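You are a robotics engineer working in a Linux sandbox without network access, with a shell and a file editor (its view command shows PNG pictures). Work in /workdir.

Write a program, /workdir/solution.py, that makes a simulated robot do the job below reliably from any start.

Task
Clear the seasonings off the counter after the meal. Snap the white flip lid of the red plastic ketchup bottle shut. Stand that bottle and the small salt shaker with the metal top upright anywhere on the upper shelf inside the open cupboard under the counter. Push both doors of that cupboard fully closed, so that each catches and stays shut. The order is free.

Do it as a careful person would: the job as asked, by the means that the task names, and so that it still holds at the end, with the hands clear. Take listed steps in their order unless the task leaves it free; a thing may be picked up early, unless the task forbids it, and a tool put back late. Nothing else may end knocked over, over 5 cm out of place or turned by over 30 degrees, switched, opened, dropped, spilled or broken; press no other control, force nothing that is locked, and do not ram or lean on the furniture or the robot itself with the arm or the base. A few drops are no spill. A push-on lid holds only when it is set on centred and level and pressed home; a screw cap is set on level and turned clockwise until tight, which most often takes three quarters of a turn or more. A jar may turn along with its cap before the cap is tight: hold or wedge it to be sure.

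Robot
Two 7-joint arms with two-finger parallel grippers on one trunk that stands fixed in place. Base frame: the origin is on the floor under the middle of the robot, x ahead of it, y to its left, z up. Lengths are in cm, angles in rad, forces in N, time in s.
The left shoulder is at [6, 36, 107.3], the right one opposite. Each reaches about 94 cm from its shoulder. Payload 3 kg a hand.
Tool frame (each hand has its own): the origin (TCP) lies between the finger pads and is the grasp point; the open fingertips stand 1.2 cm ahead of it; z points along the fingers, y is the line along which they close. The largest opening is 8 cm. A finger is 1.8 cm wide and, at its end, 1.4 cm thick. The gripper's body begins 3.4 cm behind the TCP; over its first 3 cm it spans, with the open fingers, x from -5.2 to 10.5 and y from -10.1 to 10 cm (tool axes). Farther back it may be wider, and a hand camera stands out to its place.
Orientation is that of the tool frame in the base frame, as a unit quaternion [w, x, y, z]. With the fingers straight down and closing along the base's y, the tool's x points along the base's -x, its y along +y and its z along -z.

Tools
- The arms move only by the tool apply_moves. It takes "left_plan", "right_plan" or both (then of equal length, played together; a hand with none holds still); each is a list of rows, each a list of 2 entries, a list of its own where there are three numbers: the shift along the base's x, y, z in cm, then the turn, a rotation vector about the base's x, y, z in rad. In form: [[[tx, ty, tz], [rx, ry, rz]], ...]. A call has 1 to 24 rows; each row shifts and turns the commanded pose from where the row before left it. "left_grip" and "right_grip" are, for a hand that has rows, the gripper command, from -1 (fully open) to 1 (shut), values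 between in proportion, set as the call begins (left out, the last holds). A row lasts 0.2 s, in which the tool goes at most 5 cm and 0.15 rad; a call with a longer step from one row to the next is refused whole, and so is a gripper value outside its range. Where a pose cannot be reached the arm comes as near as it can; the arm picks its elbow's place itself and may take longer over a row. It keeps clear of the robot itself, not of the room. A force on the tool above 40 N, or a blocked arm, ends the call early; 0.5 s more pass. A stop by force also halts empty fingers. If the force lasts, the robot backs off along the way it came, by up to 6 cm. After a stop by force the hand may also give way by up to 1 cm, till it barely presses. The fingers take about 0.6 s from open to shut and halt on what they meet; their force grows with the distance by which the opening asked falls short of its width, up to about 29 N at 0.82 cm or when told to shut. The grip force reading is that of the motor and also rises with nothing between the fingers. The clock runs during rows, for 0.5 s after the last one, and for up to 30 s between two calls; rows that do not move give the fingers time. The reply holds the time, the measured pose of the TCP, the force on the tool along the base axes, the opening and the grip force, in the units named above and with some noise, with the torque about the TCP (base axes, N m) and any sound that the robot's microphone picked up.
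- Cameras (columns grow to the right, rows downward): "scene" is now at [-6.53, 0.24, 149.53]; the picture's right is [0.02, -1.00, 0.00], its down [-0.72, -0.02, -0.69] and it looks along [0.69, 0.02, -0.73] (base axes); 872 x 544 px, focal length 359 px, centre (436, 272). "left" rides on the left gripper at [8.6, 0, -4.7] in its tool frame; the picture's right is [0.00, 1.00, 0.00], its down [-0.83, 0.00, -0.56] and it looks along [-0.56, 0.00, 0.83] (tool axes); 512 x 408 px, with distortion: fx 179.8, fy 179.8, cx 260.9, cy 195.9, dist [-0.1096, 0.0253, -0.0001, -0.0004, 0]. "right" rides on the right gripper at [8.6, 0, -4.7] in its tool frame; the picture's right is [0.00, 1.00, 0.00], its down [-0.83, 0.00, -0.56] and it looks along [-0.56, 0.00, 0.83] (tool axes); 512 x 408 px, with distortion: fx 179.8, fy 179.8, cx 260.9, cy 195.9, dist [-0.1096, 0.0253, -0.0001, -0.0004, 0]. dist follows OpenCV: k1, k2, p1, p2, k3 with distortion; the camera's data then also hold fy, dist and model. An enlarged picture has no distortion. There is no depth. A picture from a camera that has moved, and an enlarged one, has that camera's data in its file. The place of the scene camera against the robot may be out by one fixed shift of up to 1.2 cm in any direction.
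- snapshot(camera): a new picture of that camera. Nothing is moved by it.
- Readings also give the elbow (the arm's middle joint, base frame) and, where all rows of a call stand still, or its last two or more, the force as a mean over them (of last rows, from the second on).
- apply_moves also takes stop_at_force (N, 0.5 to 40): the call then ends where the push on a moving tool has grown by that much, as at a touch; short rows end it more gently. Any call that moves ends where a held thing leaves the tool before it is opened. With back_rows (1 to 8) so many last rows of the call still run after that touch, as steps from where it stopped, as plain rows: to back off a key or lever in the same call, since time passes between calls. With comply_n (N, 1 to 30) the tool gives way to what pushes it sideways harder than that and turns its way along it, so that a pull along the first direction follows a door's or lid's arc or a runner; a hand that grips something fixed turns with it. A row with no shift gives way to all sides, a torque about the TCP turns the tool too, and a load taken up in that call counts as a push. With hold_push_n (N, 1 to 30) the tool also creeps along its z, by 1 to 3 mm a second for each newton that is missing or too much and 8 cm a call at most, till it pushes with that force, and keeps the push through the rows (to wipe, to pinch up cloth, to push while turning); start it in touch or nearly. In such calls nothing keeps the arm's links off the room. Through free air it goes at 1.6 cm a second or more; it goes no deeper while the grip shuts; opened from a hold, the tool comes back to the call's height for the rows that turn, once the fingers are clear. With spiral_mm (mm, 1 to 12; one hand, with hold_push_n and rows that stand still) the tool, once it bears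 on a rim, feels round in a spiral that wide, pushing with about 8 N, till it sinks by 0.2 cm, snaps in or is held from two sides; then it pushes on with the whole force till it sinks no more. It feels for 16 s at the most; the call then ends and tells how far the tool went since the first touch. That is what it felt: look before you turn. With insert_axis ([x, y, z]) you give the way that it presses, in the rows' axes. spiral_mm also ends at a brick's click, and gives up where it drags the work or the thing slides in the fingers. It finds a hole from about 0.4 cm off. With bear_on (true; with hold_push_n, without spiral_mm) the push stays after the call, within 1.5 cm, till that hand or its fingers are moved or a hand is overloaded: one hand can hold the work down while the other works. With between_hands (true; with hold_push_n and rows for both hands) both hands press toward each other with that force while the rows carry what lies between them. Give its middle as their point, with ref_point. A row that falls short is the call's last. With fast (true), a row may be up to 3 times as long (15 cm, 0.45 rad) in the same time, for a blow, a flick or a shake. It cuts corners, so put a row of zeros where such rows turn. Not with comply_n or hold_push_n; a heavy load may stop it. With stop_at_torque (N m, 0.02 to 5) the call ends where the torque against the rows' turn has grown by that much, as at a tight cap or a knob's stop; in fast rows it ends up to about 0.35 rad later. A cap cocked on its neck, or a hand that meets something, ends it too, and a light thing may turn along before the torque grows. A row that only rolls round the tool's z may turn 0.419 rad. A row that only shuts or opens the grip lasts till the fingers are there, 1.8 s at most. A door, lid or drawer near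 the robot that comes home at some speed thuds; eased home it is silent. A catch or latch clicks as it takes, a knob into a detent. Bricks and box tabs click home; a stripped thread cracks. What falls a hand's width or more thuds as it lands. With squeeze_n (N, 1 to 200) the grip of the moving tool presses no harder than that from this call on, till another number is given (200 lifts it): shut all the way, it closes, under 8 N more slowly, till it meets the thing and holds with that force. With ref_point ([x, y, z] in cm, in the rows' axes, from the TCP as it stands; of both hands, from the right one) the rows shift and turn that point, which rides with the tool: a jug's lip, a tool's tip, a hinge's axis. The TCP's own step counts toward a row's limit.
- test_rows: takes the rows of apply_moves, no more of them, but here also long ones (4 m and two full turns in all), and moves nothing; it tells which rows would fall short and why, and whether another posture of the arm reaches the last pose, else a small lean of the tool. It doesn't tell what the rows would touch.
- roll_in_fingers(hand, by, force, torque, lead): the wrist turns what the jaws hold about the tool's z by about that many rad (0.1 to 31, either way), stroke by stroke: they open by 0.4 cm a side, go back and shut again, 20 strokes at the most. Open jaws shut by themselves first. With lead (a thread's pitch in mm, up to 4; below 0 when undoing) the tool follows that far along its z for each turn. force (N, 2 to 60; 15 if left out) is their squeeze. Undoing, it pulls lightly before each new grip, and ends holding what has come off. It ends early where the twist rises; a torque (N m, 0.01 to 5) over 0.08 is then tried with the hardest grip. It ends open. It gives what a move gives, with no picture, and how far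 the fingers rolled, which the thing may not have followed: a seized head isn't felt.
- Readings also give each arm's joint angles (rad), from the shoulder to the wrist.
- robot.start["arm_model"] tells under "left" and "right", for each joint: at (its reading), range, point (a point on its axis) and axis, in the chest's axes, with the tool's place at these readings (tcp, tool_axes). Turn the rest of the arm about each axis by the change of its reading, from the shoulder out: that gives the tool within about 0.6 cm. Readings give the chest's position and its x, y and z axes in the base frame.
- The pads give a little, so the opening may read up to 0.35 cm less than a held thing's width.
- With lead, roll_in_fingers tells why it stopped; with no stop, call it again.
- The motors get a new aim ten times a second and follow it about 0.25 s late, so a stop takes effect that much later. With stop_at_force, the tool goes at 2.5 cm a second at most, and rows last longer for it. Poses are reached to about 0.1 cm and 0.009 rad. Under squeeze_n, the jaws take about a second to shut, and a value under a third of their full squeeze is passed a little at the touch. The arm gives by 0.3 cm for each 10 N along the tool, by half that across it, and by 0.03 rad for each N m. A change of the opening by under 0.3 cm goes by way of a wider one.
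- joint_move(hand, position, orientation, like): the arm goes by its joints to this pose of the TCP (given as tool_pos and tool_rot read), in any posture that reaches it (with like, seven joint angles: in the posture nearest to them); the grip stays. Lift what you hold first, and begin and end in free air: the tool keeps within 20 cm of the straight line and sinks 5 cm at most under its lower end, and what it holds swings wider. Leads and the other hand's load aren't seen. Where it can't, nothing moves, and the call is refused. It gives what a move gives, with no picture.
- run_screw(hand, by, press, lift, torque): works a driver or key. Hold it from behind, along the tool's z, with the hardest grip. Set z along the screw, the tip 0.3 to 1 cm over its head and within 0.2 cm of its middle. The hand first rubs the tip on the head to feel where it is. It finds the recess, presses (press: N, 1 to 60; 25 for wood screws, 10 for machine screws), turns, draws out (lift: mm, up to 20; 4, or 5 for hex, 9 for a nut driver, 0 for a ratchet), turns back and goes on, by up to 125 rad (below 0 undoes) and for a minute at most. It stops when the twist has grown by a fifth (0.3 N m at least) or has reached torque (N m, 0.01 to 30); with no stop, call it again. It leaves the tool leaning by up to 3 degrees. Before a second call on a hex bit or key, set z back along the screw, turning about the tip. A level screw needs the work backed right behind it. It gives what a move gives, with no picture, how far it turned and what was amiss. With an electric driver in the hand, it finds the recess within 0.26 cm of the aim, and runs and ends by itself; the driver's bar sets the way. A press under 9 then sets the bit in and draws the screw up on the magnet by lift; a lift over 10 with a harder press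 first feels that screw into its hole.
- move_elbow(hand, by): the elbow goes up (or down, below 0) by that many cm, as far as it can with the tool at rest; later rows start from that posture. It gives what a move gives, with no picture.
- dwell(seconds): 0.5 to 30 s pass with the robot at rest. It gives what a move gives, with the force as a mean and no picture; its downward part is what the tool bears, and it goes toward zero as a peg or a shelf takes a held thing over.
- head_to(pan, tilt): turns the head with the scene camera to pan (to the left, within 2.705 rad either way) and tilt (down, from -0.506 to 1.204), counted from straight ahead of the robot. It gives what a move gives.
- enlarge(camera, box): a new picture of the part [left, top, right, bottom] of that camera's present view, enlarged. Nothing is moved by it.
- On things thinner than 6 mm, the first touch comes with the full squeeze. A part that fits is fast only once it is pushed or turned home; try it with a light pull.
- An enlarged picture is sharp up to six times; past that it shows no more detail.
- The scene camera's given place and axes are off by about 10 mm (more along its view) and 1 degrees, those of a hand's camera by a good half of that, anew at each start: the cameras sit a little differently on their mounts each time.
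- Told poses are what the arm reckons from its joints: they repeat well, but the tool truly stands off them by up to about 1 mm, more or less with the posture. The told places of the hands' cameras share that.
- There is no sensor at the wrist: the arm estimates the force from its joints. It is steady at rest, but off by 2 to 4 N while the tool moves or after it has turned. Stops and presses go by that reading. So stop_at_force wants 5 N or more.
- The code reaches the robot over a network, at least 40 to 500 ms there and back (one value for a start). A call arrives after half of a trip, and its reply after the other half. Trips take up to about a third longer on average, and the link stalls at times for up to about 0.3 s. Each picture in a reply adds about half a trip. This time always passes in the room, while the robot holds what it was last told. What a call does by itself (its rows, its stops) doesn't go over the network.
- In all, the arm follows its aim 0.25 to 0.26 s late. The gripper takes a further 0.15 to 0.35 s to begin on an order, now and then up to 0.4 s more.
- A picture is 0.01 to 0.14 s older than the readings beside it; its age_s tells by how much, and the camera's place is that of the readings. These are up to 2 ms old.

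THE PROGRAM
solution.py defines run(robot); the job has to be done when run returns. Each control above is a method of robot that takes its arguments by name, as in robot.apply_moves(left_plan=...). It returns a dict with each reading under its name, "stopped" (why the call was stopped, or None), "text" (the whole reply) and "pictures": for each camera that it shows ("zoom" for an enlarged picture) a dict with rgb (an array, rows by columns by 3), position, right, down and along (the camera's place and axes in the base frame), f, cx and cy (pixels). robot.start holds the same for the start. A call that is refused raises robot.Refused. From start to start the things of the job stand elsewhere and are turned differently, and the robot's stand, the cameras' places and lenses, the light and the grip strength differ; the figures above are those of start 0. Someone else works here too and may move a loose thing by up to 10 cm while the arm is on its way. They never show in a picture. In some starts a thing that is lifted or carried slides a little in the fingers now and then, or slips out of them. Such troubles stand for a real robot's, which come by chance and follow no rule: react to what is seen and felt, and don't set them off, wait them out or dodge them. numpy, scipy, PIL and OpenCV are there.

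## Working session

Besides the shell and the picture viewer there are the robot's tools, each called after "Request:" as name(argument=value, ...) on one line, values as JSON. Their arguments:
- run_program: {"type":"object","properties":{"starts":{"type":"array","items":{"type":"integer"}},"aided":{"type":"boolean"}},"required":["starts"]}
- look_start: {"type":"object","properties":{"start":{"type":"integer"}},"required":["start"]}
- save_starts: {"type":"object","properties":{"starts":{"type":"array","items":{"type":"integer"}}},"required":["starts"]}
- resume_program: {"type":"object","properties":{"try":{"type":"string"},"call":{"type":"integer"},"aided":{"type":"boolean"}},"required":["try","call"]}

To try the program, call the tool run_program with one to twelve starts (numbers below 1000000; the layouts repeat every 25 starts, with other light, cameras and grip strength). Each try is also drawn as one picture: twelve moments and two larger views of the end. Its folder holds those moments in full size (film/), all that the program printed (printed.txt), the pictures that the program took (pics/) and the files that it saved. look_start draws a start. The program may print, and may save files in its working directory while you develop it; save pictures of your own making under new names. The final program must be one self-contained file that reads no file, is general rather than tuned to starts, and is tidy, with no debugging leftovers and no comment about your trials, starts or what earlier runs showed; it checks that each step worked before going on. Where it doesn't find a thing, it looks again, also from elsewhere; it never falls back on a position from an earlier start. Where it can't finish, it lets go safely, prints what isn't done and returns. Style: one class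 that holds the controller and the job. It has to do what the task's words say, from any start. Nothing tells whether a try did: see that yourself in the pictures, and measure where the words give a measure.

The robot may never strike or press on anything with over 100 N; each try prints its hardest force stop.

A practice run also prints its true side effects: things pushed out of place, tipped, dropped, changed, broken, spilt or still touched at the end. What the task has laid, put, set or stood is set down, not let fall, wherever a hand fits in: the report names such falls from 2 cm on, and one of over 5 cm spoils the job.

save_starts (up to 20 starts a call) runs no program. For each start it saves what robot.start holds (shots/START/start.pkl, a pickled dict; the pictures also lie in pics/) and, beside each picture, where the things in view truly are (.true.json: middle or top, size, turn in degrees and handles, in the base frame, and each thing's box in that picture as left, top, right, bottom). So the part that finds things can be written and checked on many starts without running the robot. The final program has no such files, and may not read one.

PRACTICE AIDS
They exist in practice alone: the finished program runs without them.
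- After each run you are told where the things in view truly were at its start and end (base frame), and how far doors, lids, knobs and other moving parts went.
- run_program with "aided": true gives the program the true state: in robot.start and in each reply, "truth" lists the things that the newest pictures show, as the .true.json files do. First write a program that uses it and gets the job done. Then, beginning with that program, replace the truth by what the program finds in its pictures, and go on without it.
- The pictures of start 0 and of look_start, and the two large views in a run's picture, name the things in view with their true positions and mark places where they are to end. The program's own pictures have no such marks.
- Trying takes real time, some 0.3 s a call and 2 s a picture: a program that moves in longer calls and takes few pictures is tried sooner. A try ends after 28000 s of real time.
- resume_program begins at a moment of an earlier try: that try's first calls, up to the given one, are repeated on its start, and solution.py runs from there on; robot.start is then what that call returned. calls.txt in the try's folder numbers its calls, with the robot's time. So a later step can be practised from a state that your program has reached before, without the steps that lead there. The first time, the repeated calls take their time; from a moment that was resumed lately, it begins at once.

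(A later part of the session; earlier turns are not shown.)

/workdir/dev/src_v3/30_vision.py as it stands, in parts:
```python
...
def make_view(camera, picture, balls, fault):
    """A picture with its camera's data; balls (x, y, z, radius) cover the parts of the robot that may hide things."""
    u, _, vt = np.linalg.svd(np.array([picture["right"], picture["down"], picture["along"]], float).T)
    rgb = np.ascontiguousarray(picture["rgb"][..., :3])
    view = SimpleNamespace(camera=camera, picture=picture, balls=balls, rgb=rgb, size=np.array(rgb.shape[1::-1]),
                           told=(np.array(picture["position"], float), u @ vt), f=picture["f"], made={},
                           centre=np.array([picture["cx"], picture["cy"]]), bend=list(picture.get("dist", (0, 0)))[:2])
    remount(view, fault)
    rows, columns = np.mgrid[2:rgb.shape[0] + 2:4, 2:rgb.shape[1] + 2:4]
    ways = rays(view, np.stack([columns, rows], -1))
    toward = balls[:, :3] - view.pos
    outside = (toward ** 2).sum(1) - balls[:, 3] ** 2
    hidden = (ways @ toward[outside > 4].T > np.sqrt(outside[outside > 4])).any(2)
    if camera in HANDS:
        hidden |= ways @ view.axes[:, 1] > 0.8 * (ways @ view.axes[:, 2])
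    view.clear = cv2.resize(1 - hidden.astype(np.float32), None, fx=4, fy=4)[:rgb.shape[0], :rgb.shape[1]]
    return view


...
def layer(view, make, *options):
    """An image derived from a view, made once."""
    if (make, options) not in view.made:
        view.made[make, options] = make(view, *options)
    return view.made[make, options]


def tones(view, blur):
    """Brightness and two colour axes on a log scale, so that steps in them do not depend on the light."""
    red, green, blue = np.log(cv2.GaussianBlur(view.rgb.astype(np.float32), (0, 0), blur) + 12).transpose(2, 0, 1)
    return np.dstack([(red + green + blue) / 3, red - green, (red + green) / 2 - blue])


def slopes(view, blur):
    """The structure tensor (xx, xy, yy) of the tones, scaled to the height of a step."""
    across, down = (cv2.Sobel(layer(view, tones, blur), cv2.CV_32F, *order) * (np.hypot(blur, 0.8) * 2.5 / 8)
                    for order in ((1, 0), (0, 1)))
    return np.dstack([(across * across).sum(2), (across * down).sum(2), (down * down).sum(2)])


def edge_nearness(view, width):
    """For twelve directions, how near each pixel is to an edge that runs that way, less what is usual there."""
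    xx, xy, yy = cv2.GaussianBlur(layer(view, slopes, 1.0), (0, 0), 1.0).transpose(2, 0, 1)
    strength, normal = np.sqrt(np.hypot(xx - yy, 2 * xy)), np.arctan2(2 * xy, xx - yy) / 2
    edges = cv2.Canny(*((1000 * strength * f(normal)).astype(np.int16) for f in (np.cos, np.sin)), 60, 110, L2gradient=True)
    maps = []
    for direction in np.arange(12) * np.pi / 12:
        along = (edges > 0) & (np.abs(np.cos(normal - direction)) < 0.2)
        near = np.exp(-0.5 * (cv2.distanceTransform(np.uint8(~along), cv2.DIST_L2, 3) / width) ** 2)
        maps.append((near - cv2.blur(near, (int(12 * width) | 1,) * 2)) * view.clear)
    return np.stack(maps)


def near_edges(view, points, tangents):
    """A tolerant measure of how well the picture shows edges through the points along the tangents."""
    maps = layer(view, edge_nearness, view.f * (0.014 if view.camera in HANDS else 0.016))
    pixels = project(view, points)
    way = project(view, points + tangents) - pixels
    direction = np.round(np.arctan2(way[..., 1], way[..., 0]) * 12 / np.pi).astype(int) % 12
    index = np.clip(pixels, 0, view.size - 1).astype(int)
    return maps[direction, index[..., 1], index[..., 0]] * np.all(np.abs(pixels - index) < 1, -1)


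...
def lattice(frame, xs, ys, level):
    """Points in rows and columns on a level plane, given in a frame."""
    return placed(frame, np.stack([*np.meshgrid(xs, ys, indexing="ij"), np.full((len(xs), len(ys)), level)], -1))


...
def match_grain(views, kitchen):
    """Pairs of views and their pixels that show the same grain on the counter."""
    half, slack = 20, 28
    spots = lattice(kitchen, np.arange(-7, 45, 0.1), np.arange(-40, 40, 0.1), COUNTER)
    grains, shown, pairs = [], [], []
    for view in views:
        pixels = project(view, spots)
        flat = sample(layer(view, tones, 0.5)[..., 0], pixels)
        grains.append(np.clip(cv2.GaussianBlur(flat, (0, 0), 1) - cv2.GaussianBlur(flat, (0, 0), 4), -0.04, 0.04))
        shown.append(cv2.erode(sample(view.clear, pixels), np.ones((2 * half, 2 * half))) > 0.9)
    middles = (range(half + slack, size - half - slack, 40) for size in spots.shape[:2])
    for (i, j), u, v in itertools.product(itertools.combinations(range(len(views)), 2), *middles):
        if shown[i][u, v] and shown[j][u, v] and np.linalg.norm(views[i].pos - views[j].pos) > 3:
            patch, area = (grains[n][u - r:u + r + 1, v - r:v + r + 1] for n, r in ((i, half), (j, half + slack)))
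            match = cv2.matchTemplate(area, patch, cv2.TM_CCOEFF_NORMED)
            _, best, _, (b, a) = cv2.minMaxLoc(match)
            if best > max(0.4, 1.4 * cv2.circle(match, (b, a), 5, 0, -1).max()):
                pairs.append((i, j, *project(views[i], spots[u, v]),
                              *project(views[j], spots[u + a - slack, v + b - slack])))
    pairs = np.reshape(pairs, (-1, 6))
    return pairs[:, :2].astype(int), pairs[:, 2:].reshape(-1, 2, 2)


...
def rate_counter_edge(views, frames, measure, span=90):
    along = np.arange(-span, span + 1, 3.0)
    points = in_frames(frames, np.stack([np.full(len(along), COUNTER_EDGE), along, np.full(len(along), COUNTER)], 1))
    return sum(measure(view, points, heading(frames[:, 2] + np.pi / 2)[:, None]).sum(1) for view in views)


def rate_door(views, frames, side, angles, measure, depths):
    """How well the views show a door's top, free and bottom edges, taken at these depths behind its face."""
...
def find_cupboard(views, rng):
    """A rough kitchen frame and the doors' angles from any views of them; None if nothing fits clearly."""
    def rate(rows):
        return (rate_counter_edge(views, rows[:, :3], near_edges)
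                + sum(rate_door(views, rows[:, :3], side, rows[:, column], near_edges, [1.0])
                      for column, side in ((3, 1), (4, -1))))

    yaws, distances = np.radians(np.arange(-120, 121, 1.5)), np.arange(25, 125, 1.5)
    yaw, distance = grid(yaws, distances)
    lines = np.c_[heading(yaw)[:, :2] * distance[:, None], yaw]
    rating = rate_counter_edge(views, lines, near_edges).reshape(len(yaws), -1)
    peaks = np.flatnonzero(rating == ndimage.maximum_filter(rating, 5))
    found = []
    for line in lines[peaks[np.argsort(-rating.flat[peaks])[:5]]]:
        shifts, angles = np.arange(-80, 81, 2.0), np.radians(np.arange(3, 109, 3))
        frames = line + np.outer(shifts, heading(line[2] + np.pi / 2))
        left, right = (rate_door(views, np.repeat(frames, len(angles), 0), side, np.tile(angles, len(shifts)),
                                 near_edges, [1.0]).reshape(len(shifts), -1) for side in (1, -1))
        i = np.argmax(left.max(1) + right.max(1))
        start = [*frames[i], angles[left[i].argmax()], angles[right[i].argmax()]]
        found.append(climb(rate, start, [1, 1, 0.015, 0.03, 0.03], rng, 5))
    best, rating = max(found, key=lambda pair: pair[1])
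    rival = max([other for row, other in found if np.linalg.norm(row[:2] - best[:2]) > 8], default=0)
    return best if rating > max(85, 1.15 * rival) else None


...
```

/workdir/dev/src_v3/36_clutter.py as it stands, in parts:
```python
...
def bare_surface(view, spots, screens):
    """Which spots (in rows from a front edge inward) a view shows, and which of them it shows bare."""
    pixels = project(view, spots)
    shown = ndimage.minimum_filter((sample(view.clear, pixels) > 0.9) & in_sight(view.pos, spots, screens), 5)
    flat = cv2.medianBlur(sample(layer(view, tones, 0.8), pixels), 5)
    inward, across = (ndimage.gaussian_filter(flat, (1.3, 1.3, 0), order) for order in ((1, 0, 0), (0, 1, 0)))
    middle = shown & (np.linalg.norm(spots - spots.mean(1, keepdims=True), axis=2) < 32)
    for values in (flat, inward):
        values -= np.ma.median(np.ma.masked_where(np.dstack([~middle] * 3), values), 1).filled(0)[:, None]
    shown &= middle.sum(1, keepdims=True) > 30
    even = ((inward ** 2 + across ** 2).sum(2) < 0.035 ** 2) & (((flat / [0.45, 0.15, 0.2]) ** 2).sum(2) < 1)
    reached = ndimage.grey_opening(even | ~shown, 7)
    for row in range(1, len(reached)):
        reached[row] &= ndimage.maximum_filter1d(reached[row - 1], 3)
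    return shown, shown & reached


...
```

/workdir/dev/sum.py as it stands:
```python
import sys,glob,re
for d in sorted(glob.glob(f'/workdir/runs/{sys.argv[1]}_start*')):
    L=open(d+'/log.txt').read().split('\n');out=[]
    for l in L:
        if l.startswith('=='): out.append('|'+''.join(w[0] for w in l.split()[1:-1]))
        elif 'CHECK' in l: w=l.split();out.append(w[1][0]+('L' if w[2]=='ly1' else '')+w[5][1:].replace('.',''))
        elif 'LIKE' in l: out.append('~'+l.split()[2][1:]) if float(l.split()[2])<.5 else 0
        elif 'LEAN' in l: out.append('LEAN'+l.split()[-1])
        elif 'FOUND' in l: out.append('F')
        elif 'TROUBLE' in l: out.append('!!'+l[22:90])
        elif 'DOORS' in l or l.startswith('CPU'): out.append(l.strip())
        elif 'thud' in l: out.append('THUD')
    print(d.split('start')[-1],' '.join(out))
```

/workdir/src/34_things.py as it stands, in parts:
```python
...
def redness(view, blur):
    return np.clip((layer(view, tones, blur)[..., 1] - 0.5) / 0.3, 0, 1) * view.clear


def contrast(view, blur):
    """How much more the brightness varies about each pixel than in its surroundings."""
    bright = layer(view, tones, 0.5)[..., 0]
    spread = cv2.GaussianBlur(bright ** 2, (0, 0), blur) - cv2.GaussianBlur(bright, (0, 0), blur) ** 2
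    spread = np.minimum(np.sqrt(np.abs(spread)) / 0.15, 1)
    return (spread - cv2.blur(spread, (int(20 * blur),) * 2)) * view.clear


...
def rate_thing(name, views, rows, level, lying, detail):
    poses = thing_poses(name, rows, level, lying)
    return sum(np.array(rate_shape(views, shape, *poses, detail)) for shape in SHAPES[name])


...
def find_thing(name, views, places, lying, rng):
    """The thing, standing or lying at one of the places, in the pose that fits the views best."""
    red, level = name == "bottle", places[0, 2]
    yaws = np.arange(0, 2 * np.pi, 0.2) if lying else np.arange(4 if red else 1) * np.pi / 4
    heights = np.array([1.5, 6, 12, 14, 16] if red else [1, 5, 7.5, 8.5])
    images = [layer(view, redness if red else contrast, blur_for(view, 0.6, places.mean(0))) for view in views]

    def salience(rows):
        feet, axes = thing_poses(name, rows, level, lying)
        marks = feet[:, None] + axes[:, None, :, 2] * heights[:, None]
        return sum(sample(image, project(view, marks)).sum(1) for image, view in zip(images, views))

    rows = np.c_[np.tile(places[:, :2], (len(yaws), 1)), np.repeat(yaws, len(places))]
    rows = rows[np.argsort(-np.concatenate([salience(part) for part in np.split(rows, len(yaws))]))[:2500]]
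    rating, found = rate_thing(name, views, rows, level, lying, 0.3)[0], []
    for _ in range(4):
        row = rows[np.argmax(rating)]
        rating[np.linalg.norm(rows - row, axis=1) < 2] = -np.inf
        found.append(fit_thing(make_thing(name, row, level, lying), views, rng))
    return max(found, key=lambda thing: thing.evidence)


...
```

Request:
run_program(starts=[225,226,227,228,229,230,231,233,234,235,236,237], aided=true)

```text
start 225: the program did not end by itself; ended at 116 s after 53 calls; force stops 0; side effects: none; picture: runs/028_start225/film.png
truly, at the start (base frame, cm): tomato ketchup bottle flip lid middle [82.9, 4.6, 113.0], turned to 100.0 degrees (shut 0.0, open 150.0); tomato ketchup bottle middle [80.8, 6.3, 101.2], turned -129.0 degrees; top cupboard shelf top [101.0, 16.7, 52.3], turned -90.0 degrees; salt shaker middle [71.5, 33.0, 95.8], turned 22.0 degrees; left cupboard door middle [64.3, 40.5, 51.3], turned to 20.0 degrees (shut 0.0, open 108.0); right cupboard door middle [48.5, -28.0, 51.3], turned to 90.0 degrees (shut 0.0, open 108.0)
truly, at the end (base frame, cm): tomato ketchup bottle flip lid middle [80.8, 6.3, 111.4], turned to -0.0 degrees (shut 0.0, open 150.0); tomato ketchup bottle middle [80.8, 6.3, 101.2], turned -129.0 degrees; top cupboard shelf top [101.0, 16.7, 52.3], turned -90.0 degrees; salt shaker middle [71.5, 33.0, 95.8], turned 22.0 degrees; left cupboard door middle [64.3, 40.5, 51.3], turned to 20.0 degrees (shut 0.0, open 108.0); right cupboard door middle [48.5, -28.0, 51.3], turned to 90.0 degrees (shut 0.0, open 108.0); skimmer middle [111.5, -3.5, 92.3], turned 1.0 degrees; raw chicken nugget middle [104.2, -18.6, 93.3], turned 94.0 degrees; raw chicken nugget middle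 [100.0, -22.0, 93.3], turned -89.0 degrees
truly, parts that move: tomato ketchup bottle flip lid turns from 0 (shut) to 150 (open) degrees: 100 at the start, -0 to 100 on the way, -0 at the end; left cupboard door turns from 0 (shut) to 108 (open) degrees: 20 at the start, 20 to 20 on the way, 20 at the end; right cupboard door turns from 0 (shut) to 108 (open) degrees: 90 at the start, 90 to 90 on the way, 90 at the end; kitchen scale tare button slides from 0 (shut) to 2 (open) mm: -0 at the start, -0 to -0 on the way, -0 at the end

start 226: the program ran to its end; ended at 470 s after 184 calls; force stops 0; side effects: none; picture: runs/028_start226/film.png
truly, at the start (base frame, cm): tomato ketchup bottle flip lid middle [72.6, 33.8, 113.0], turned to 100.0 degrees (shut 0.0, open 150.0); tomato ketchup bottle middle [74.7, 32.0, 101.2], turned 48.0 degrees; salt shaker middle [82.9, 24.9, 95.8], turned -16.0 degrees; left cupboard door middle [38.0, 24.7, 51.3], turned to 20.0 degrees (shut 0.0, open 108.0); right cupboard door middle [75.3, -35.0, 51.3], turned to 90.0 degrees (shut 0.0, open 108.0)
truly, at the end (base frame, cm): tomato ketchup bottle flip lid middle [76.5, 9.6, 72.3], turned to -0.0 degrees (shut 0.0, open 150.0); tomato ketchup bottle middle [76.5, 9.6, 62.0], turned 116.0 degrees; top cupboard shelf top [80.8, 33.7, 52.3], turned -45.0 degrees; salt shaker middle [67.0, 15.6, 56.7], turned -27.0 degrees; left cupboard door middle [44.3, 29.5, 51.3], turned to -0.0 degrees (shut 0.0, open 108.0); right cupboard door middle [76.6, -2.8, 51.3], turned to -0.0 degrees (shut 0.0, open 108.0); trivet middle [12.0, 78.5, 92.3], turned -45.0 degrees; oven glove middle [40.8, 86.3, 92.8], turned 50.0 degrees; tea towel middle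 [31.0, 53.6, 91.7], its own corners [[34.1, 37.2, 91.5], [34.6, 37.5, 91.7], [33.9, 38.2, 91.8], [33.6, 38.2, 91.9]], 26% lying open
truly, parts that move: tomato ketchup bottle flip lid turns from 0 (shut) to 150 (open) degrees: 100 at the start, -0 to 100 on the way, -0 at the end; left cupboard door turns from 0 (shut) to 108 (open) degrees: 20 at the start, -0 to 45.7 on the way, -0 at the end; right cupboard door turns from 0 (shut) to 108 (open) degrees: 90 at the start, 0 to 90 on the way, -0 at the end; kitchen scale tare button slides from 0 (shut) to 2 (open) mm: -0 at the start, -0 to -0 on the way, -0 at the end; dial turns from 0 (shut) to 355 (open) degrees: 0 at the start, 0 to 0 on the way, 0 at the end
The job is done.

start 227: the program ran to its end; ended at 558 s after 264 calls; force stops 0; side effects: none; picture: runs/028_start227/film.png
truly, at the start (base frame, cm): tomato ketchup bottle flip lid middle [80.0, -17.0, 113.0], turned to 100.0 degrees (shut 0.0, open 150.0); tomato ketchup bottle middle [81.9, -19.0, 101.2], turned 43.0 degrees; salt shaker middle [73.0, -24.8, 95.8], turned -146.0 degrees; left cupboard door middle [54.3, 10.5, 51.3], turned to 20.0 degrees (shut 0.0, open 108.0); right cupboard door middle [38.5, -58.0, 51.3], turned to 90.0 degrees (shut 0.0, open 108.0)
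truly, at the end (base frame, cm): tomato ketchup bottle flip lid middle [70.6, -31.1, 72.3], turned to -0.0 degrees (shut 0.0, open 150.0); tomato ketchup bottle middle [70.7, -31.0, 62.0], turned -57.0 degrees; salt shaker middle [69.5, -45.6, 56.7], turned 154.0 degrees; left cupboard door middle [62.2, 9.5, 51.3], turned to -0.0 degrees (shut 0.0, open 108.0); right cupboard door middle [62.2, -36.1, 51.3], turned to -0.0 degrees (shut 0.0, open 108.0)
truly, parts that move: tomato ketchup bottle flip lid turns from 0 (shut) to 150 (open) degrees: 100 at the start, -0 to 100 on the way, -0 at the end; left cupboard door turns from 0 (shut) to 108 (open) degrees: 20 at the start, -0 to 20 on the way, -0 at the end; right cupboard door turns from 0 (shut) to 108 (open) degrees: 90 at the start, 0 to 90 on the way, -0 at the end; kitchen scale tare button slides from 0 (shut) to 2 (open) mm: -0 at the start, -0 to -0 on the way, -0 at the end; dial turns from 0 (shut) to 355 (open) degrees: 0 at the start, 0 to 0 on the way, 0 at the end; top drawer slides from 0 (shut) to 475 (open) mm: 0 at the start, 0 to 0 on the way, 0 at the end
Trouble while trying to put the bottle and the shaker on the shelf: the shaker slid in the fingers
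Trouble while trying to put the bottle on the shelf: the bottle slid in the fingers
Trouble while trying to put the bottle on the shelf: the right hand did not arrive (None)
Trouble while trying to find the bottle again: the right hand did not arrive (None)
The job is done.

start 228: the program ran to its end; ended at 382 s after 156 calls; force stops 0; side effects: none; picture: runs/028_start228/film.png
truly, at the start (base frame, cm): tomato ketchup bottle flip lid middle [89.8, 12.9, 113.0], turned to 100.0 degrees (shut 0.0, open 150.0); tomato ketchup bottle middle [87.1, 13.6, 101.2], turned -104.0 degrees; top cupboard shelf top [96.0, 21.7, 52.3], turned -90.0 degrees; salt shaker middle [96.6, 20.2, 95.8], turned -144.0 degrees; left cupboard door middle [59.4, 45.5, 51.3], turned to 20.0 degrees (shut 0.0, open 108.0); right cupboard door middle [43.5, -23.0, 51.3], turned to 90.0 degrees (shut 0.0, open 108.0)
truly, at the end (base frame, cm): tomato ketchup bottle middle [76.0, -6.8, 62.0], turned -126.0 degrees; top cupboard shelf top [96.0, 21.7, 52.3], turned -90.0 degrees; salt shaker middle [74.0, 16.4, 56.7], turned -88.0 degrees; left cupboard door middle [67.2, 44.5, 51.3], turned to -0.0 degrees (shut 0.0, open 108.0); right cupboard door middle [67.2, -1.1, 51.3], turned to -0.0 degrees (shut 0.0, open 108.0)
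truly, parts that move: tomato ketchup bottle flip lid turns from 0 (shut) to 150 (open) degrees: 100 at the start, -0 to 100 on the way, -0 at the end; left cupboard door turns from 0 (shut) to 108 (open) degrees: 20 at the start, -0 to 20 on the way, -0 at the end; right cupboard door turns from 0 (shut) to 108 (open) degrees: 90 at the start, 0 to 90 on the way, -0 at the end; kitchen scale tare button slides from 0 (shut) to 2 (open) mm: -0 at the start, -0 to -0 on the way, -0 at the end; dial turns from 0 (shut) to 355 (open) degrees: 0 at the start, 0 to 0 on the way, 0 at the end
The job is done.

start 229: the program ran to its end; ended at 406 s after 161 calls; force stops 0; side effects: none; picture: runs/028_start229/film.png
truly, at the start (base frame, cm): tomato ketchup bottle flip lid middle [83.2, 48.9, 113.0], turned to 100.0 degrees (shut 0.0, open 150.0); tomato ketchup bottle middle [85.8, 48.4, 101.2], turned 78.0 degrees; top cupboard shelf top [87.9, 40.8, 52.3], turned -45.0 degrees; salt shaker middle [76.8, 42.9, 95.8], turned 116.0 degrees; left cupboard door middle [45.1, 31.7, 51.3], turned to 20.0 degrees (shut 0.0, open 108.0); right cupboard door middle [82.4, -27.9, 51.3], turned to 90.0 degrees (shut 0.0, open 108.0)
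truly, at the end (base frame, cm): tomato ketchup bottle flip lid middle [84.1, 16.6, 72.3], turned to -0.0 degrees (shut 0.0, open 150.0); tomato ketchup bottle middle [84.1, 16.6, 62.0], turned 77.0 degrees; salt shaker middle [75.2, 22.3, 56.7], turned 140.0 degrees; left cupboard door middle [51.4, 36.5, 51.3], turned to -0.0 degrees (shut 0.0, open 108.0); right cupboard door middle [83.6, 4.3, 51.3], turned to -0.0 degrees (shut 0.0, open 108.0)
truly, parts that move: tomato ketchup bottle flip lid turns from 0 (shut) to 150 (open) degrees: 100 at the start, -0 to 100 on the way, -0 at the end; left cupboard door turns from 0 (shut) to 108 (open) degrees: 20 at the start, -0 to 45.3 on the way, -0 at the end; right cupboard door turns from 0 (shut) to 108 (open) degrees: 90 at the start, 0 to 90 on the way, -0 at the end; kitchen scale tare button slides from 0 (shut) to 2 (open) mm: -0 at the start, -0 to -0 on the way, -0 at the end; dial turns from 0 (shut) to 355 (open) degrees: 0 at the start, 0 to 0 on the way, 0 at the end
The job is done.

start 230: the program ran to its end; ended at 413 s after 163 calls; force stops 0; side effects: none; picture: runs/028_start230/film.png
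truly, at the start (base frame, cm): tomato ketchup bottle flip lid middle [59.1, -0.9, 113.0], turned to 100.0 degrees (shut 0.0, open 150.0); tomato ketchup bottle middle [61.4, -2.4, 101.2], turned 57.0 degrees; salt shaker middle [81.3, -10.9, 95.8], turned -7.0 degrees; left cupboard door middle [54.3, 10.5, 51.3], turned to 20.0 degrees (shut 0.0, open 108.0); right cupboard door middle [38.5, -58.0, 51.3], turned to 90.0 degrees (shut 0.0, open 108.0)
truly, at the end (base frame, cm): tomato ketchup bottle flip lid middle [72.5, -33.1, 72.3], turned to -0.0 degrees (shut 0.0, open 150.0); tomato ketchup bottle middle [72.5, -33.1, 62.0], turned -87.0 degrees; salt shaker middle [70.5, -43.2, 56.7], turned -84.0 degrees; left cupboard door middle [62.2, 9.5, 51.3], turned to -0.0 degrees (shut 0.0, open 108.0); right cupboard door middle [62.2, -36.1, 51.3], turned to -0.0 degrees (shut 0.0, open 108.0)
truly, parts that move: tomato ketchup bottle flip lid turns from 0 (shut) to 150 (open) degrees: 100 at the start, -0 to 100 on the way, -0 at the end; left cupboard door turns from 0 (shut) to 108 (open) degrees: 20 at the start, -0 to 20 on the way, -0 at the end; right cupboard door turns from 0 (shut) to 108 (open) degrees: 90 at the start, 0 to 90 on the way, -0 at the end; kitchen scale tare button slides from 0 (shut) to 2 (open) mm: -0 at the start, -0 to -0 on the way, -0 at the end; dial turns from 0 (shut) to 355 (open) degrees: 0 at the start, 0 to 0 on the way, 0 at the end
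The job is done.

start 231: the program ran to its end; ended at 359 s after 157 calls; force stops 0; side effects: none; picture: runs/028_start231/film.png
truly, at the start (base frame, cm): tomato ketchup bottle flip lid middle [85.0, 6.7, 113.0], turned to 100.0 degrees (shut 0.0, open 150.0); tomato ketchup bottle middle [83.7, 9.1, 101.2], turned -151.0 degrees; top cupboard shelf top [96.0, 11.7, 52.3], turned -90.0 degrees; salt shaker middle [83.6, 23.3, 95.8], turned 56.0 degrees; left cupboard door middle [59.4, 35.5, 51.3], turned to 20.0 degrees (shut 0.0, open 108.0); right cupboard door middle [43.5, -33.0, 51.3], turned to 90.0 degrees (shut 0.0, open 108.0)
truly, at the end (base frame, cm): tomato ketchup bottle middle [76.0, -7.2, 62.0], turned -174.0 degrees; top cupboard shelf top [96.0, 11.7, 52.3], turned -90.0 degrees; salt shaker middle [73.9, 6.4, 56.7], turned 103.0 degrees; left cupboard door middle [67.2, 34.5, 51.3], turned to -0.0 degrees (shut 0.0, open 108.0); right cupboard door middle [67.2, -11.1, 51.3], turned to -0.0 degrees (shut 0.0, open 108.0)
truly, parts that move: tomato ketchup bottle flip lid turns from 0 (shut) to 150 (open) degrees: 100 at the start, -0 to 100 on the way, -0 at the end; left cupboard door turns from 0 (shut) to 108 (open) degrees: 20 at the start, -0 to 20 on the way, -0 at the end; right cupboard door turns from 0 (shut) to 108 (open) degrees: 90 at the start, 0 to 90 on the way, -0 at the end; kitchen scale tare button slides from 0 (shut) to 2 (open) mm: -0 at the start, -0 to -0 on the way, -0 at the end; top drawer slides from 0 (shut) to 475 (open) mm: 0 at the start, 0 to 0 on the way, 0 at the end; second drawer slides from 0 (shut) to 475 (open) mm: 0 at the start, 0 to 0 on the way, 0 at the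 end
The job is done.

start 233: the program ran to its end; ended at 375 s after 157 calls; force stops 0; side effects: none; picture: runs/028_start233/film.png
truly, at the start (base frame, cm): tomato ketchup bottle flip lid middle [82.1, 3.0, 113.0], turned to 100.0 degrees (shut 0.0, open 150.0); tomato ketchup bottle middle [79.5, 2.3, 101.2], turned -75.0 degrees; salt shaker middle [91.5, -28.9, 95.8], turned -166.0 degrees; left cupboard door middle [64.3, 0.5, 51.3], turned to 20.0 degrees (shut 0.0, open 108.0); right cupboard door middle [48.5, -68.0, 51.3], turned to 90.0 degrees (shut 0.0, open 108.0)
truly, at the end (base frame, cm): tomato ketchup bottle flip lid middle [82.4, -38.9, 72.3], turned to -0.0 degrees (shut 0.0, open 150.0); tomato ketchup bottle middle [82.5, -38.9, 62.0], turned -96.0 degrees; salt shaker middle [78.9, -57.1, 56.7], turned 175.0 degrees; left cupboard door middle [72.2, -0.5, 51.3], turned to -0.0 degrees (shut 0.0, open 108.0); right cupboard door middle [72.2, -46.1, 51.3], turned to -0.0 degrees (shut 0.0, open 108.0)
truly, parts that move: tomato ketchup bottle flip lid turns from 0 (shut) to 150 (open) degrees: 100 at the start, -0 to 100 on the way, -0 at the end; left cupboard door turns from 0 (shut) to 108 (open) degrees: 20 at the start, -0 to 20 on the way, -0 at the end; right cupboard door turns from 0 (shut) to 108 (open) degrees: 90 at the start, 0 to 90 on the way, -0 at the end; kitchen scale tare button slides from 0 (shut) to 2 (open) mm: -0 at the start, -0 to -0 on the way, -0 at the end; second drawer slides from 0 (shut) to 475 (open) mm: 0 at the start, 0 to 0 on the way, 0 at the end
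  avg = a.mean(axis, **keepdims_kw)
  ret = um.true_divide(
  c = cov(x, y, rowvar, dtype=dtype)
  c *= np.true_divide(1, fact)
  c *= np.true_divide(1, fact)
The job is done.

start 234: the program ran to its end; ended at 313 s after 144 calls; force stops 0; side effects: none; picture: runs/028_start234/film.png
truly, at the start (base frame, cm): tomato ketchup bottle flip lid middle [71.1, 58.7, 113.0], turned to 100.0 degrees (shut 0.0, open 150.0); tomato ketchup bottle middle [70.8, 61.4, 101.2], turned -173.0 degrees; top cupboard shelf top [73.8, 83.2, 52.3], turned -45.0 degrees; salt shaker middle [61.2, 77.4, 95.8], turned -157.0 degrees; left cupboard door middle [31.0, 74.2, 51.3], turned to 20.0 degrees (shut 0.0, open 108.0); right cupboard door middle [68.2, 14.5, 51.3], turned to 90.0 degrees (shut 0.0, open 108.0)
truly, at the end (base frame, cm): tomato ketchup bottle flip lid middle [76.0, 53.2, 72.3], turned to -0.0 degrees (shut 0.0, open 150.0); tomato ketchup bottle middle [76.0, 53.2, 62.0], turned -177.0 degrees; top cupboard shelf top [73.8, 83.2, 52.3], turned -45.0 degrees; salt shaker middle [67.8, 58.9, 56.7], turned -140.0 degrees; left cupboard door middle [37.3, 79.0, 51.3], turned to -0.0 degrees (shut 0.0, open 108.0); right cupboard door middle [69.5, 46.7, 51.3], turned to -0.0 degrees (shut 0.0, open 108.0)
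truly, parts that move: tomato ketchup bottle flip lid turns from 0 (shut) to 150 (open) degrees: 100 at the start, -0 to 100 on the way, -0 at the end; left cupboard door turns from 0 (shut) to 108 (open) degrees: 20 at the start, -0 to 20 on the way, -0 at the end; right cupboard door turns from 0 (shut) to 108 (open) degrees: 90 at the start, 0 to 90 on the way, -0 at the end; kitchen scale tare button slides from 0 (shut) to 2 (open) mm: -0 at the start, -0 to -0 on the way, -0 at the end
The job is done.

start 235: the program ran to its end; ended at 366 s after 147 calls; force stops 0; side effects: none; picture: runs/028_start235/film.png
truly, at the start (base frame, cm): tomato ketchup bottle flip lid middle [67.5, 7.6, 113.0], turned to 100.0 degrees (shut 0.0, open 150.0); tomato ketchup bottle middle [68.5, 10.1, 101.2], turned 159.0 degrees; salt shaker middle [65.6, 19.3, 95.8], turned 73.0 degrees; left cupboard door middle [59.3, 45.5, 51.3], turned to 20.0 degrees (shut 0.0, open 108.0); right cupboard door middle [43.5, -23.0, 51.3], turned to 90.0 degrees (shut 0.0, open 108.0)
truly, at the end (base frame, cm): tomato ketchup bottle flip lid middle [75.8, 4.0, 72.3], turned to -0.0 degrees (shut 0.0, open 150.0); tomato ketchup bottle middle [75.8, 4.0, 62.0], turned 154.0 degrees; top cupboard shelf top [96.0, 21.7, 52.3], turned -90.0 degrees; salt shaker middle [74.2, 16.1, 56.7], turned -144.0 degrees; left cupboard door middle [67.2, 44.5, 51.3], turned to -0.0 degrees (shut 0.0, open 108.0); right cupboard door middle [67.2, -1.1, 51.3], turned to -0.0 degrees (shut 0.0, open 108.0)
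truly, parts that move: tomato ketchup bottle flip lid turns from 0 (shut) to 150 (open) degrees: 100 at the start, -0 to 100 on the way, -0 at the end; left cupboard door turns from 0 (shut) to 108 (open) degrees: 20 at the start, -0 to 20 on the way, -0 at the end; right cupboard door turns from 0 (shut) to 108 (open) degrees: 90 at the start, 0 to 90 on the way, -0 at the end; kitchen scale tare button slides from 0 (shut) to 2 (open) mm: -0 at the start, -0 to -0 on the way, -0 at the end
The job is done.

start 236: the program ran to its end; ended at 409 s after 171 calls; force stops 0; side effects: none; picture: runs/028_start236/film.png
truly, at the start (base frame, cm): tomato ketchup bottle flip lid middle [81.0, 36.9, 113.0], turned to 100.0 degrees (shut 0.0, open 150.0); tomato ketchup bottle middle [81.1, 39.7, 101.2], turned 178.0 degrees; top cupboard shelf top [87.9, 33.7, 52.3], turned -45.0 degrees; salt shaker middle [60.7, 26.1, 95.8], turned 72.0 degrees; left cupboard door middle [45.1, 24.7, 51.3], turned to 20.0 degrees (shut 0.0, open 108.0); right cupboard door middle [82.4, -35.0, 51.3], turned to 90.0 degrees (shut 0.0, open 108.0)
truly, at the end (base frame, cm): tomato ketchup bottle middle [85.4, 7.8, 62.0], turned 118.0 degrees; top cupboard shelf top [87.9, 33.7, 52.3], turned -45.0 degrees; salt shaker middle [74.5, 14.4, 56.7], turned 24.0 degrees; left cupboard door middle [51.4, 29.5, 51.3], turned to -0.0 degrees (shut 0.0, open 108.0); right cupboard door middle [83.6, -2.8, 51.3], turned to -0.0 degrees (shut 0.0, open 108.0)
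truly, parts that move: tomato ketchup bottle flip lid turns from 0 (shut) to 150 (open) degrees: 100 at the start, -0 to 100 on the way, -0 at the end; left cupboard door turns from 0 (shut) to 108 (open) degrees: 20 at the start, -0 to 54.4 on the way, -0 at the end; right cupboard door turns from 0 (shut) to 108 (open) degrees: 90 at the start, 0 to 90 on the way, -0 at the end; kitchen scale tare button slides from 0 (shut) to 2 (open) mm: -0 at the start, -0 to -0 on the way, -0 at the end; dial turns from 0 (shut) to 355 (open) degrees: 0 at the start, 0 to 0 on the way, 0 at the end
The job is done.

start 237: the program ran to its end; ended at 353 s after 151 calls; force stops 0; side effects: none; picture: runs/028_start237/film.png
truly, at the start (base frame, cm): tomato ketchup bottle flip lid middle [92.1, 24.6, 113.0], turned to 100.0 degrees (shut 0.0, open 150.0); tomato ketchup bottle middle [92.1, 21.9, 101.2], turned 0.0 degrees; salt shaker middle [79.4, 27.5, 95.8], turned -104.0 degrees; left cupboard door middle [59.4, 55.5, 51.3], turned to 20.0 degrees (shut 0.0, open 108.0); right cupboard door middle [43.5, -13.0, 51.3], turned to 90.0 degrees (shut 0.0, open 108.0)
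truly, at the end (base frame, cm): tomato ketchup bottle flip lid middle [76.3, 8.2, 72.3], turned to -0.0 degrees (shut 0.0, open 150.0); tomato ketchup bottle middle [76.3, 8.2, 62.0], turned 63.0 degrees; top cupboard shelf top [96.0, 31.7, 52.3], turned -90.0 degrees; salt shaker middle [74.3, 18.1, 56.7], turned -98.0 degrees; left cupboard door middle [67.2, 54.5, 51.3], turned to -0.0 degrees (shut 0.0, open 108.0); right cupboard door middle [67.2, 8.9, 51.3], turned to -0.0 degrees (shut 0.0, open 108.0)
truly, parts that move: tomato ketchup bottle flip lid turns from 0 (shut) to 150 (open) degrees: 100 at the start, -0 to 100 on the way, -0 at the end; left cupboard door turns from 0 (shut) to 108 (open) degrees: 20 at the start, -0 to 20 on the way, -0 at the end; right cupboard door turns from 0 (shut) to 108 (open) degrees: 90 at the start, 0 to 90 on the way, -0 at the end; kitchen scale tare button slides from 0 (shut) to 2 (open) mm: -0 at the start, -0 to -0 on the way, -0 at the end; dial turns from 0 (shut) to 355 (open) degrees: 0 at the start, 0 to 0 on the way, 0 at the end
The job is done.
```

```bash
cd /workdir; python dev/sum.py 028; ls runs/028_start225; tail -5 runs/028_start225/log.txt | cut -c1-200; tail -3 runs/028_start225/calls.txt | cut -c1-200; cat runs/028_start225/printed.txt | tail; grep -h RSS runs/028_*/log.txt | tr '\n' ' '; free -m; dmesg 2>/dev/null | tail -5
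```

```text
225 |lotk b38 F s25 F |stls b31 |ptbatsots
226 |lotk b28 F s18 F |stls b38 |ptbatsots s17 ~.48 s13 |ptbots b26 b31 |strd |stld |ctlh |ctrh CPU 61
227 |lotk b37 F s21 F |stls b29 |ptbatsots s09 ~.25 !!the shaker slid in the fingers') |ptsd LEAN1.0 s09 |ptbatsots s09 ~.37 ~.45 s13 |ptbots b33 ~.31 !!the bottle slid in the fingers') |ptbd LEAN-0.7 b32 |ptbots b34 LEAN-5.4 LEAN2.3 !!the right hand did not arrive (None)') |ftba !!the right hand did not arrive (None)') |ftba b26 F |strd |stld |ctlh |ctrh CPU 98
228 |lotk b44 F s28 F |stls b21 |ptbatsots b32 b36 |ptsots s18 ~.48 s12 |strd |stld |ctlh |ctrh CPU 55
229 |lotk b38 F s17 F |stls b33 |ptbatsots s10 s12 |ptbots b42 b42 |strd |stld |ctlh |ctrh CPU 60
230 |lotk b29 F s25 F |stls b40 |ptbatsots s17 ~.45 ~.39 s13 |ptbots b28 ~.31 b33 |strd |stld |ctlh |ctrh CPU 67
231 |lotk b34 F s26 F |stls b32 |ptbatsots s15 ~.49 ~.42 s19 |ptbots b41 b40 |strd |stld |ctlh |ctrh CPU 62
233 |lotk b48 F s24 F |stls b39 |ptbatsots s20 ~.47 ~.48 ~.49 s09 |ptbots b39 ~.27 b40 |strd |stld |ctlh |ctrh CPU 57
234 |lotk b41 F s21 F |stls b40 |ptbatsots s12 ~.39 ~.44 s11 |ptbots b33 b35 |strd |stld |ctlh |ctrh CPU 48
235 |lotk b29 F s22 F |stls b31 |ptbatsots s14 ~.33 s15 |ptbots b35 b30 |strd |stld |ctlh |ctrh CPU 66
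236 |lotk b34 F s23 F |stls b32 |ptbatsots b23 ~.03 ~.26 ~.04 b29 |ptsots s19 ~.03 ~.40 ~.49 s10 |strd |stld |ctlh |ctrh CPU 65
237 |lotk b41 F s17 F |stls b28 |ptbatsots s14 s12 |ptbots b41 b36 |strd |stld |ctlh |ctrh CPU 59
calls.txt
film
film.png
log.txt
pics
printed.txt
solution.py
 104.7 apply r p[84.85, 1.27, 113.6] gap 0.0 F[-2.7, -4.0, 2.1]   | b[80.8, 6.3, 101.2] tilt 0 s[71.5, 33.0, 95.8] tilt 0 [100.0, 20.0, 90.0]
 108.9 apply r p[81.3, 5.08, 114.29] gap 0.0 F[-1.4, -3.8, 2.3]   | b[80.8, 6.3, 101.2] tilt 0 s[71.5, 33.0, 95.8] tilt 0 [23.5, 20.0, 90.0]
 113.9 apply r p[80.14, 5.95, 113.21] gap 0.0 F[-0.8, 0.0, 1.3] click stopped in row 19 (right hand): the force on the tool changed by as mu | b[80.8, 6.3, 101.2] tilt 0 s[71.5, 33.0, 95.8] tilt 0 [-0
 115.6 apply r p[80.11, 5.93, 118.35] gap 0.0 F[-0.3, 0.5, -1.4]   | b[80.8, 6.3, 101.2] tilt 0 s[71.5, 33.0, 95.8] tilt 0 [-0.0, 20.0, 90.0]
== put the bottle and the shaker on the shelf 26
51 108.9 s apply_moves
52 113.9 s apply_moves
53 115.6 s apply_moves
RSS 420 (-1, -1) RSS 420 (-1, -1) RSS 397 (-1, -1) RSS 402 (-1, -1) RSS 381 (-1, -1) RSS 439 (-1, -1) RSS 421 (-1, -1) RSS 431 (-1, -1) RSS 413 (-1, -1) RSS 394 (-1, -1) RSS 423 (-1, -1)                total        used        free      shared  buff/cache   available
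Mem:            3984         361        3341          13         506        3623
Swap:              0           0           0
```

```bash
cd /workdir && python - <<'EOF'
def sub(p,*pairs):
    s=open(p).read()
    for a,b in pairs:
        assert s.count(a)>=1,(p,a);s=s.replace(a,b)
    open(p,'w').write(s)
sub('src/30_vision.py',
('''    """An image derived from a view, made once."""
    if (make, options) not in view.made:
        view.made[make, options] = make(view, *options)
    return view.made[make, options]
''','''    """An image derived from a view; those used last are kept."""
    key = make, options
    view.made[key] = view.made.pop(key) if key in view.made else make(view, *options)
    if len(view.made) > 5:
        del view.made[next(iter(view.made))]
    return view.made[key]
'''),
('''    across, down = (cv2.Sobel(layer(view, tones, blur), cv2.CV_32F, *order) * (np.hypot(blur, 0.8) * 2.5 / 8)
                    for order in ((1, 0), (0, 1)))
''','''    image = tones(view, blur) * (math.hypot(blur, 0.8) * 2.5 / 8)
    across, down = (cv2.Sobel(image, cv2.CV_32F, *order) for order in ((1, 0), (0, 1)))
'''),
("cv2.GaussianBlur(layer(view, slopes, 1.0), (0, 0), 1.0)","cv2.GaussianBlur(slopes(view, 1.0), (0, 0), 1.0)"),
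("maps.append((near - cv2.blur(near, (int(12 * width) | 1,) * 2)) * view.clear)","maps.append(np.float16((near - cv2.blur(near, (int(12 * width) | 1,) * 2)) * view.clear))"),
("return maps[direction, index[..., 1], index[..., 0]] * np.all(np.abs(pixels - index) < 1, -1)","return np.float32(maps[direction, index[..., 1], index[..., 0]]) * np.all(np.abs(pixels - index) < 1, -1)"),
("layer(view, tones, 0.5)","tones(view, 0.5)"),
("    hidden = (ways @ toward[outside > 4].T > np.sqrt(outside[outside > 4])).any(2)\n","    hidden = np.array([(row @ toward[outside > 4].T > np.sqrt(outside[outside > 4])).any(1) for row in ways])\n"),
('''    rating = rate_counter_edge(views, lines, near_edges).reshape(len(yaws), -1)
''','''    rating = np.array([rate_counter_edge(views, row, near_edges) for row in np.split(lines, len(yaws))])
'''),
('''        left, right = (rate_door(views, np.repeat(frames, len(angles), 0), side, np.tile(angles, len(shifts)),
                                 near_edges, [1.0]).reshape(len(shifts), -1) for side in (1, -1))
''','''        left, right = (np.stack([rate_door(views, frames, side, angle, near_edges, [1.0]) for angle in angles], 1)
                       for side in (1, -1))
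'''),
("spots = lattice(kitchen, np.arange(-7, 45, 0.1), np.arange(-40, 40, 0.1), COUNTER)","spots = np.float32(lattice(kitchen, np.arange(-7, 45, 0.1), np.arange(-40, 40, 0.1), COUNTER))"),
)
sub('src/34_things.py',
("layer(view, tones, blur)","tones(view, blur)"),("layer(view, tones, 0.5)","tones(view, 0.5)"),
("    rating, found = rate_thing(name, views, rows, level, lying, 0.3)[0], []\n",
 "    rating = np.concatenate([rate_thing(name, views, part, level, lying, 0.3)[0] for part in np.array_split(rows, 5)])\n    found = []\n"))
sub('src/36_clutter.py',("layer(view, tones, 0.8)","tones(view, 0.8)"))
EOF
export OMP_NUM_THREADS=1 OPENBLAS_NUM_THREADS=1; python dev/mem.py
```

```text
python 10
imports 99
replayed 116 9
make_view      peak     3 kept     0  rss 116 max 147 t 0.0
find_cupboard  peak    36 kept    21  rss 151 max 164 t 2.0
calibrate      peak    47 kept     0  rss 162 max 172 t 2.1
fit_cupboard   peak    41 kept    30  rss 163 max 172 t 1.5
find bottle False peak    39 kept    22  rss 195 max 195 t 4.0
find bottle True peak    24 kept    -5  rss 205 max 219 t 4.8
find shaker False peak    16 kept     2  rss 205 max 219 t 2.9
find shaker True peak    31 kept     2  rss 219 max 219 t 3.9
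clutter        peak    39 kept     0  rss 195 max 237 t 1.0
shelf clutter  peak    15 kept     0  rss 148 max 237 t 0.2
look_at        peak    30 kept     0  rss 162 max 237 t 1.0
lid            peak    16 kept     0  rss 162 max 237 t 0.7
transfer       peak    13 kept     2  rss 162 max 237 t 1.0
grasp          peak    60 kept     0  rss 162 max 237 t 6.0
door           peak    24 kept     0  rss 162 max 237 t 0.7
raise          peak    13 kept     1  rss 162 max 237 t 1.3
```

```bash
cd /workdir && awk '/LEAN bottle.*-5.4/{f=NR} {L[NR]=$0} END{for(i=f-16;i<f+36;i++) if (L[i]!~/PIC|joint/) print L[i]}' runs/028_start227/log.txt | sed 's/ s\[.*//; s/stopped in row/row/; s/(right hand): the force on the tool changed by as mu//' | cut -c1-170
```

```text
   LEAN bottle [ 70.95 -31.    52.61] -5.4
 377.2 apply r p[72.54, -31.44, 72.63] gap 3.92 F[-2.4, -0.7, -3.9]   | b[71.8, -31.4, 62.4] tilt 6
 378.6 apply r p[72.58, -31.42, 72.5] gap 3.92 F[2.2, -0.1, 0.8]  row 3 c | b[71.8, -31.4, 62.3] tilt 6
   LEAN bottle [ 71.08 -31.25  52.43] 2.3
 394.8 apply r p[72.5, -31.42, 72.47] gap 4.81 F[2.3, 0.7, 0.4]   | b[70.9, -30.9, 62.1] tilt 2
 396.2 apply r p[72.49, -31.42, 72.47] gap 7.99 F[3.2, 0.5, -0.1]   | b[70.9, -30.9, 62.1] tilt 2
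 398.3 apply r p[66.12, -29.75, 73.1] gap 7.99 F[3.1, -0.4, -0.2]   | b[70.7, -31.0, 62.0] tilt 0
TROUBLE RuntimeError('the right hand did not arrive (None)')
== find the bottle again 86
 400.2 apply l p[33.69, -25.45, 84.57] gap 7.99 F[0.1, 1.1, 1.6]   | b[70.7, -31.0, 62.0] tilt 0
 402.1 apply r p[62.54, -28.88, 74.54] gap 7.99 F[2.0, -1.3, -0.4]   | b[70.7, -31.0, 62.0] tilt 0
TROUBLE RuntimeError('the right hand did not arrive (None)')
== find the bottle again 87
 403.7 apply l p[30.26, -24.01, 89.2] gap 7.99 F[-1.0, 0.7, 4.5]   | b[70.7, -31.0, 62.0] tilt 0
 406.3 apply r p[57.2, -27.57, 76.77] gap 7.99 F[3.4, 0.1, -0.3]   | b[70.7, -31.0, 62.0] tilt 0
   FIND bottle ly0 n2 fit 0.38 ev 65 at [ 70.63 -30.97   0.54]
   FIND bottle ly1 n2 fit 0.20 ev 31 at [100.41 -41.38   2.77]
```

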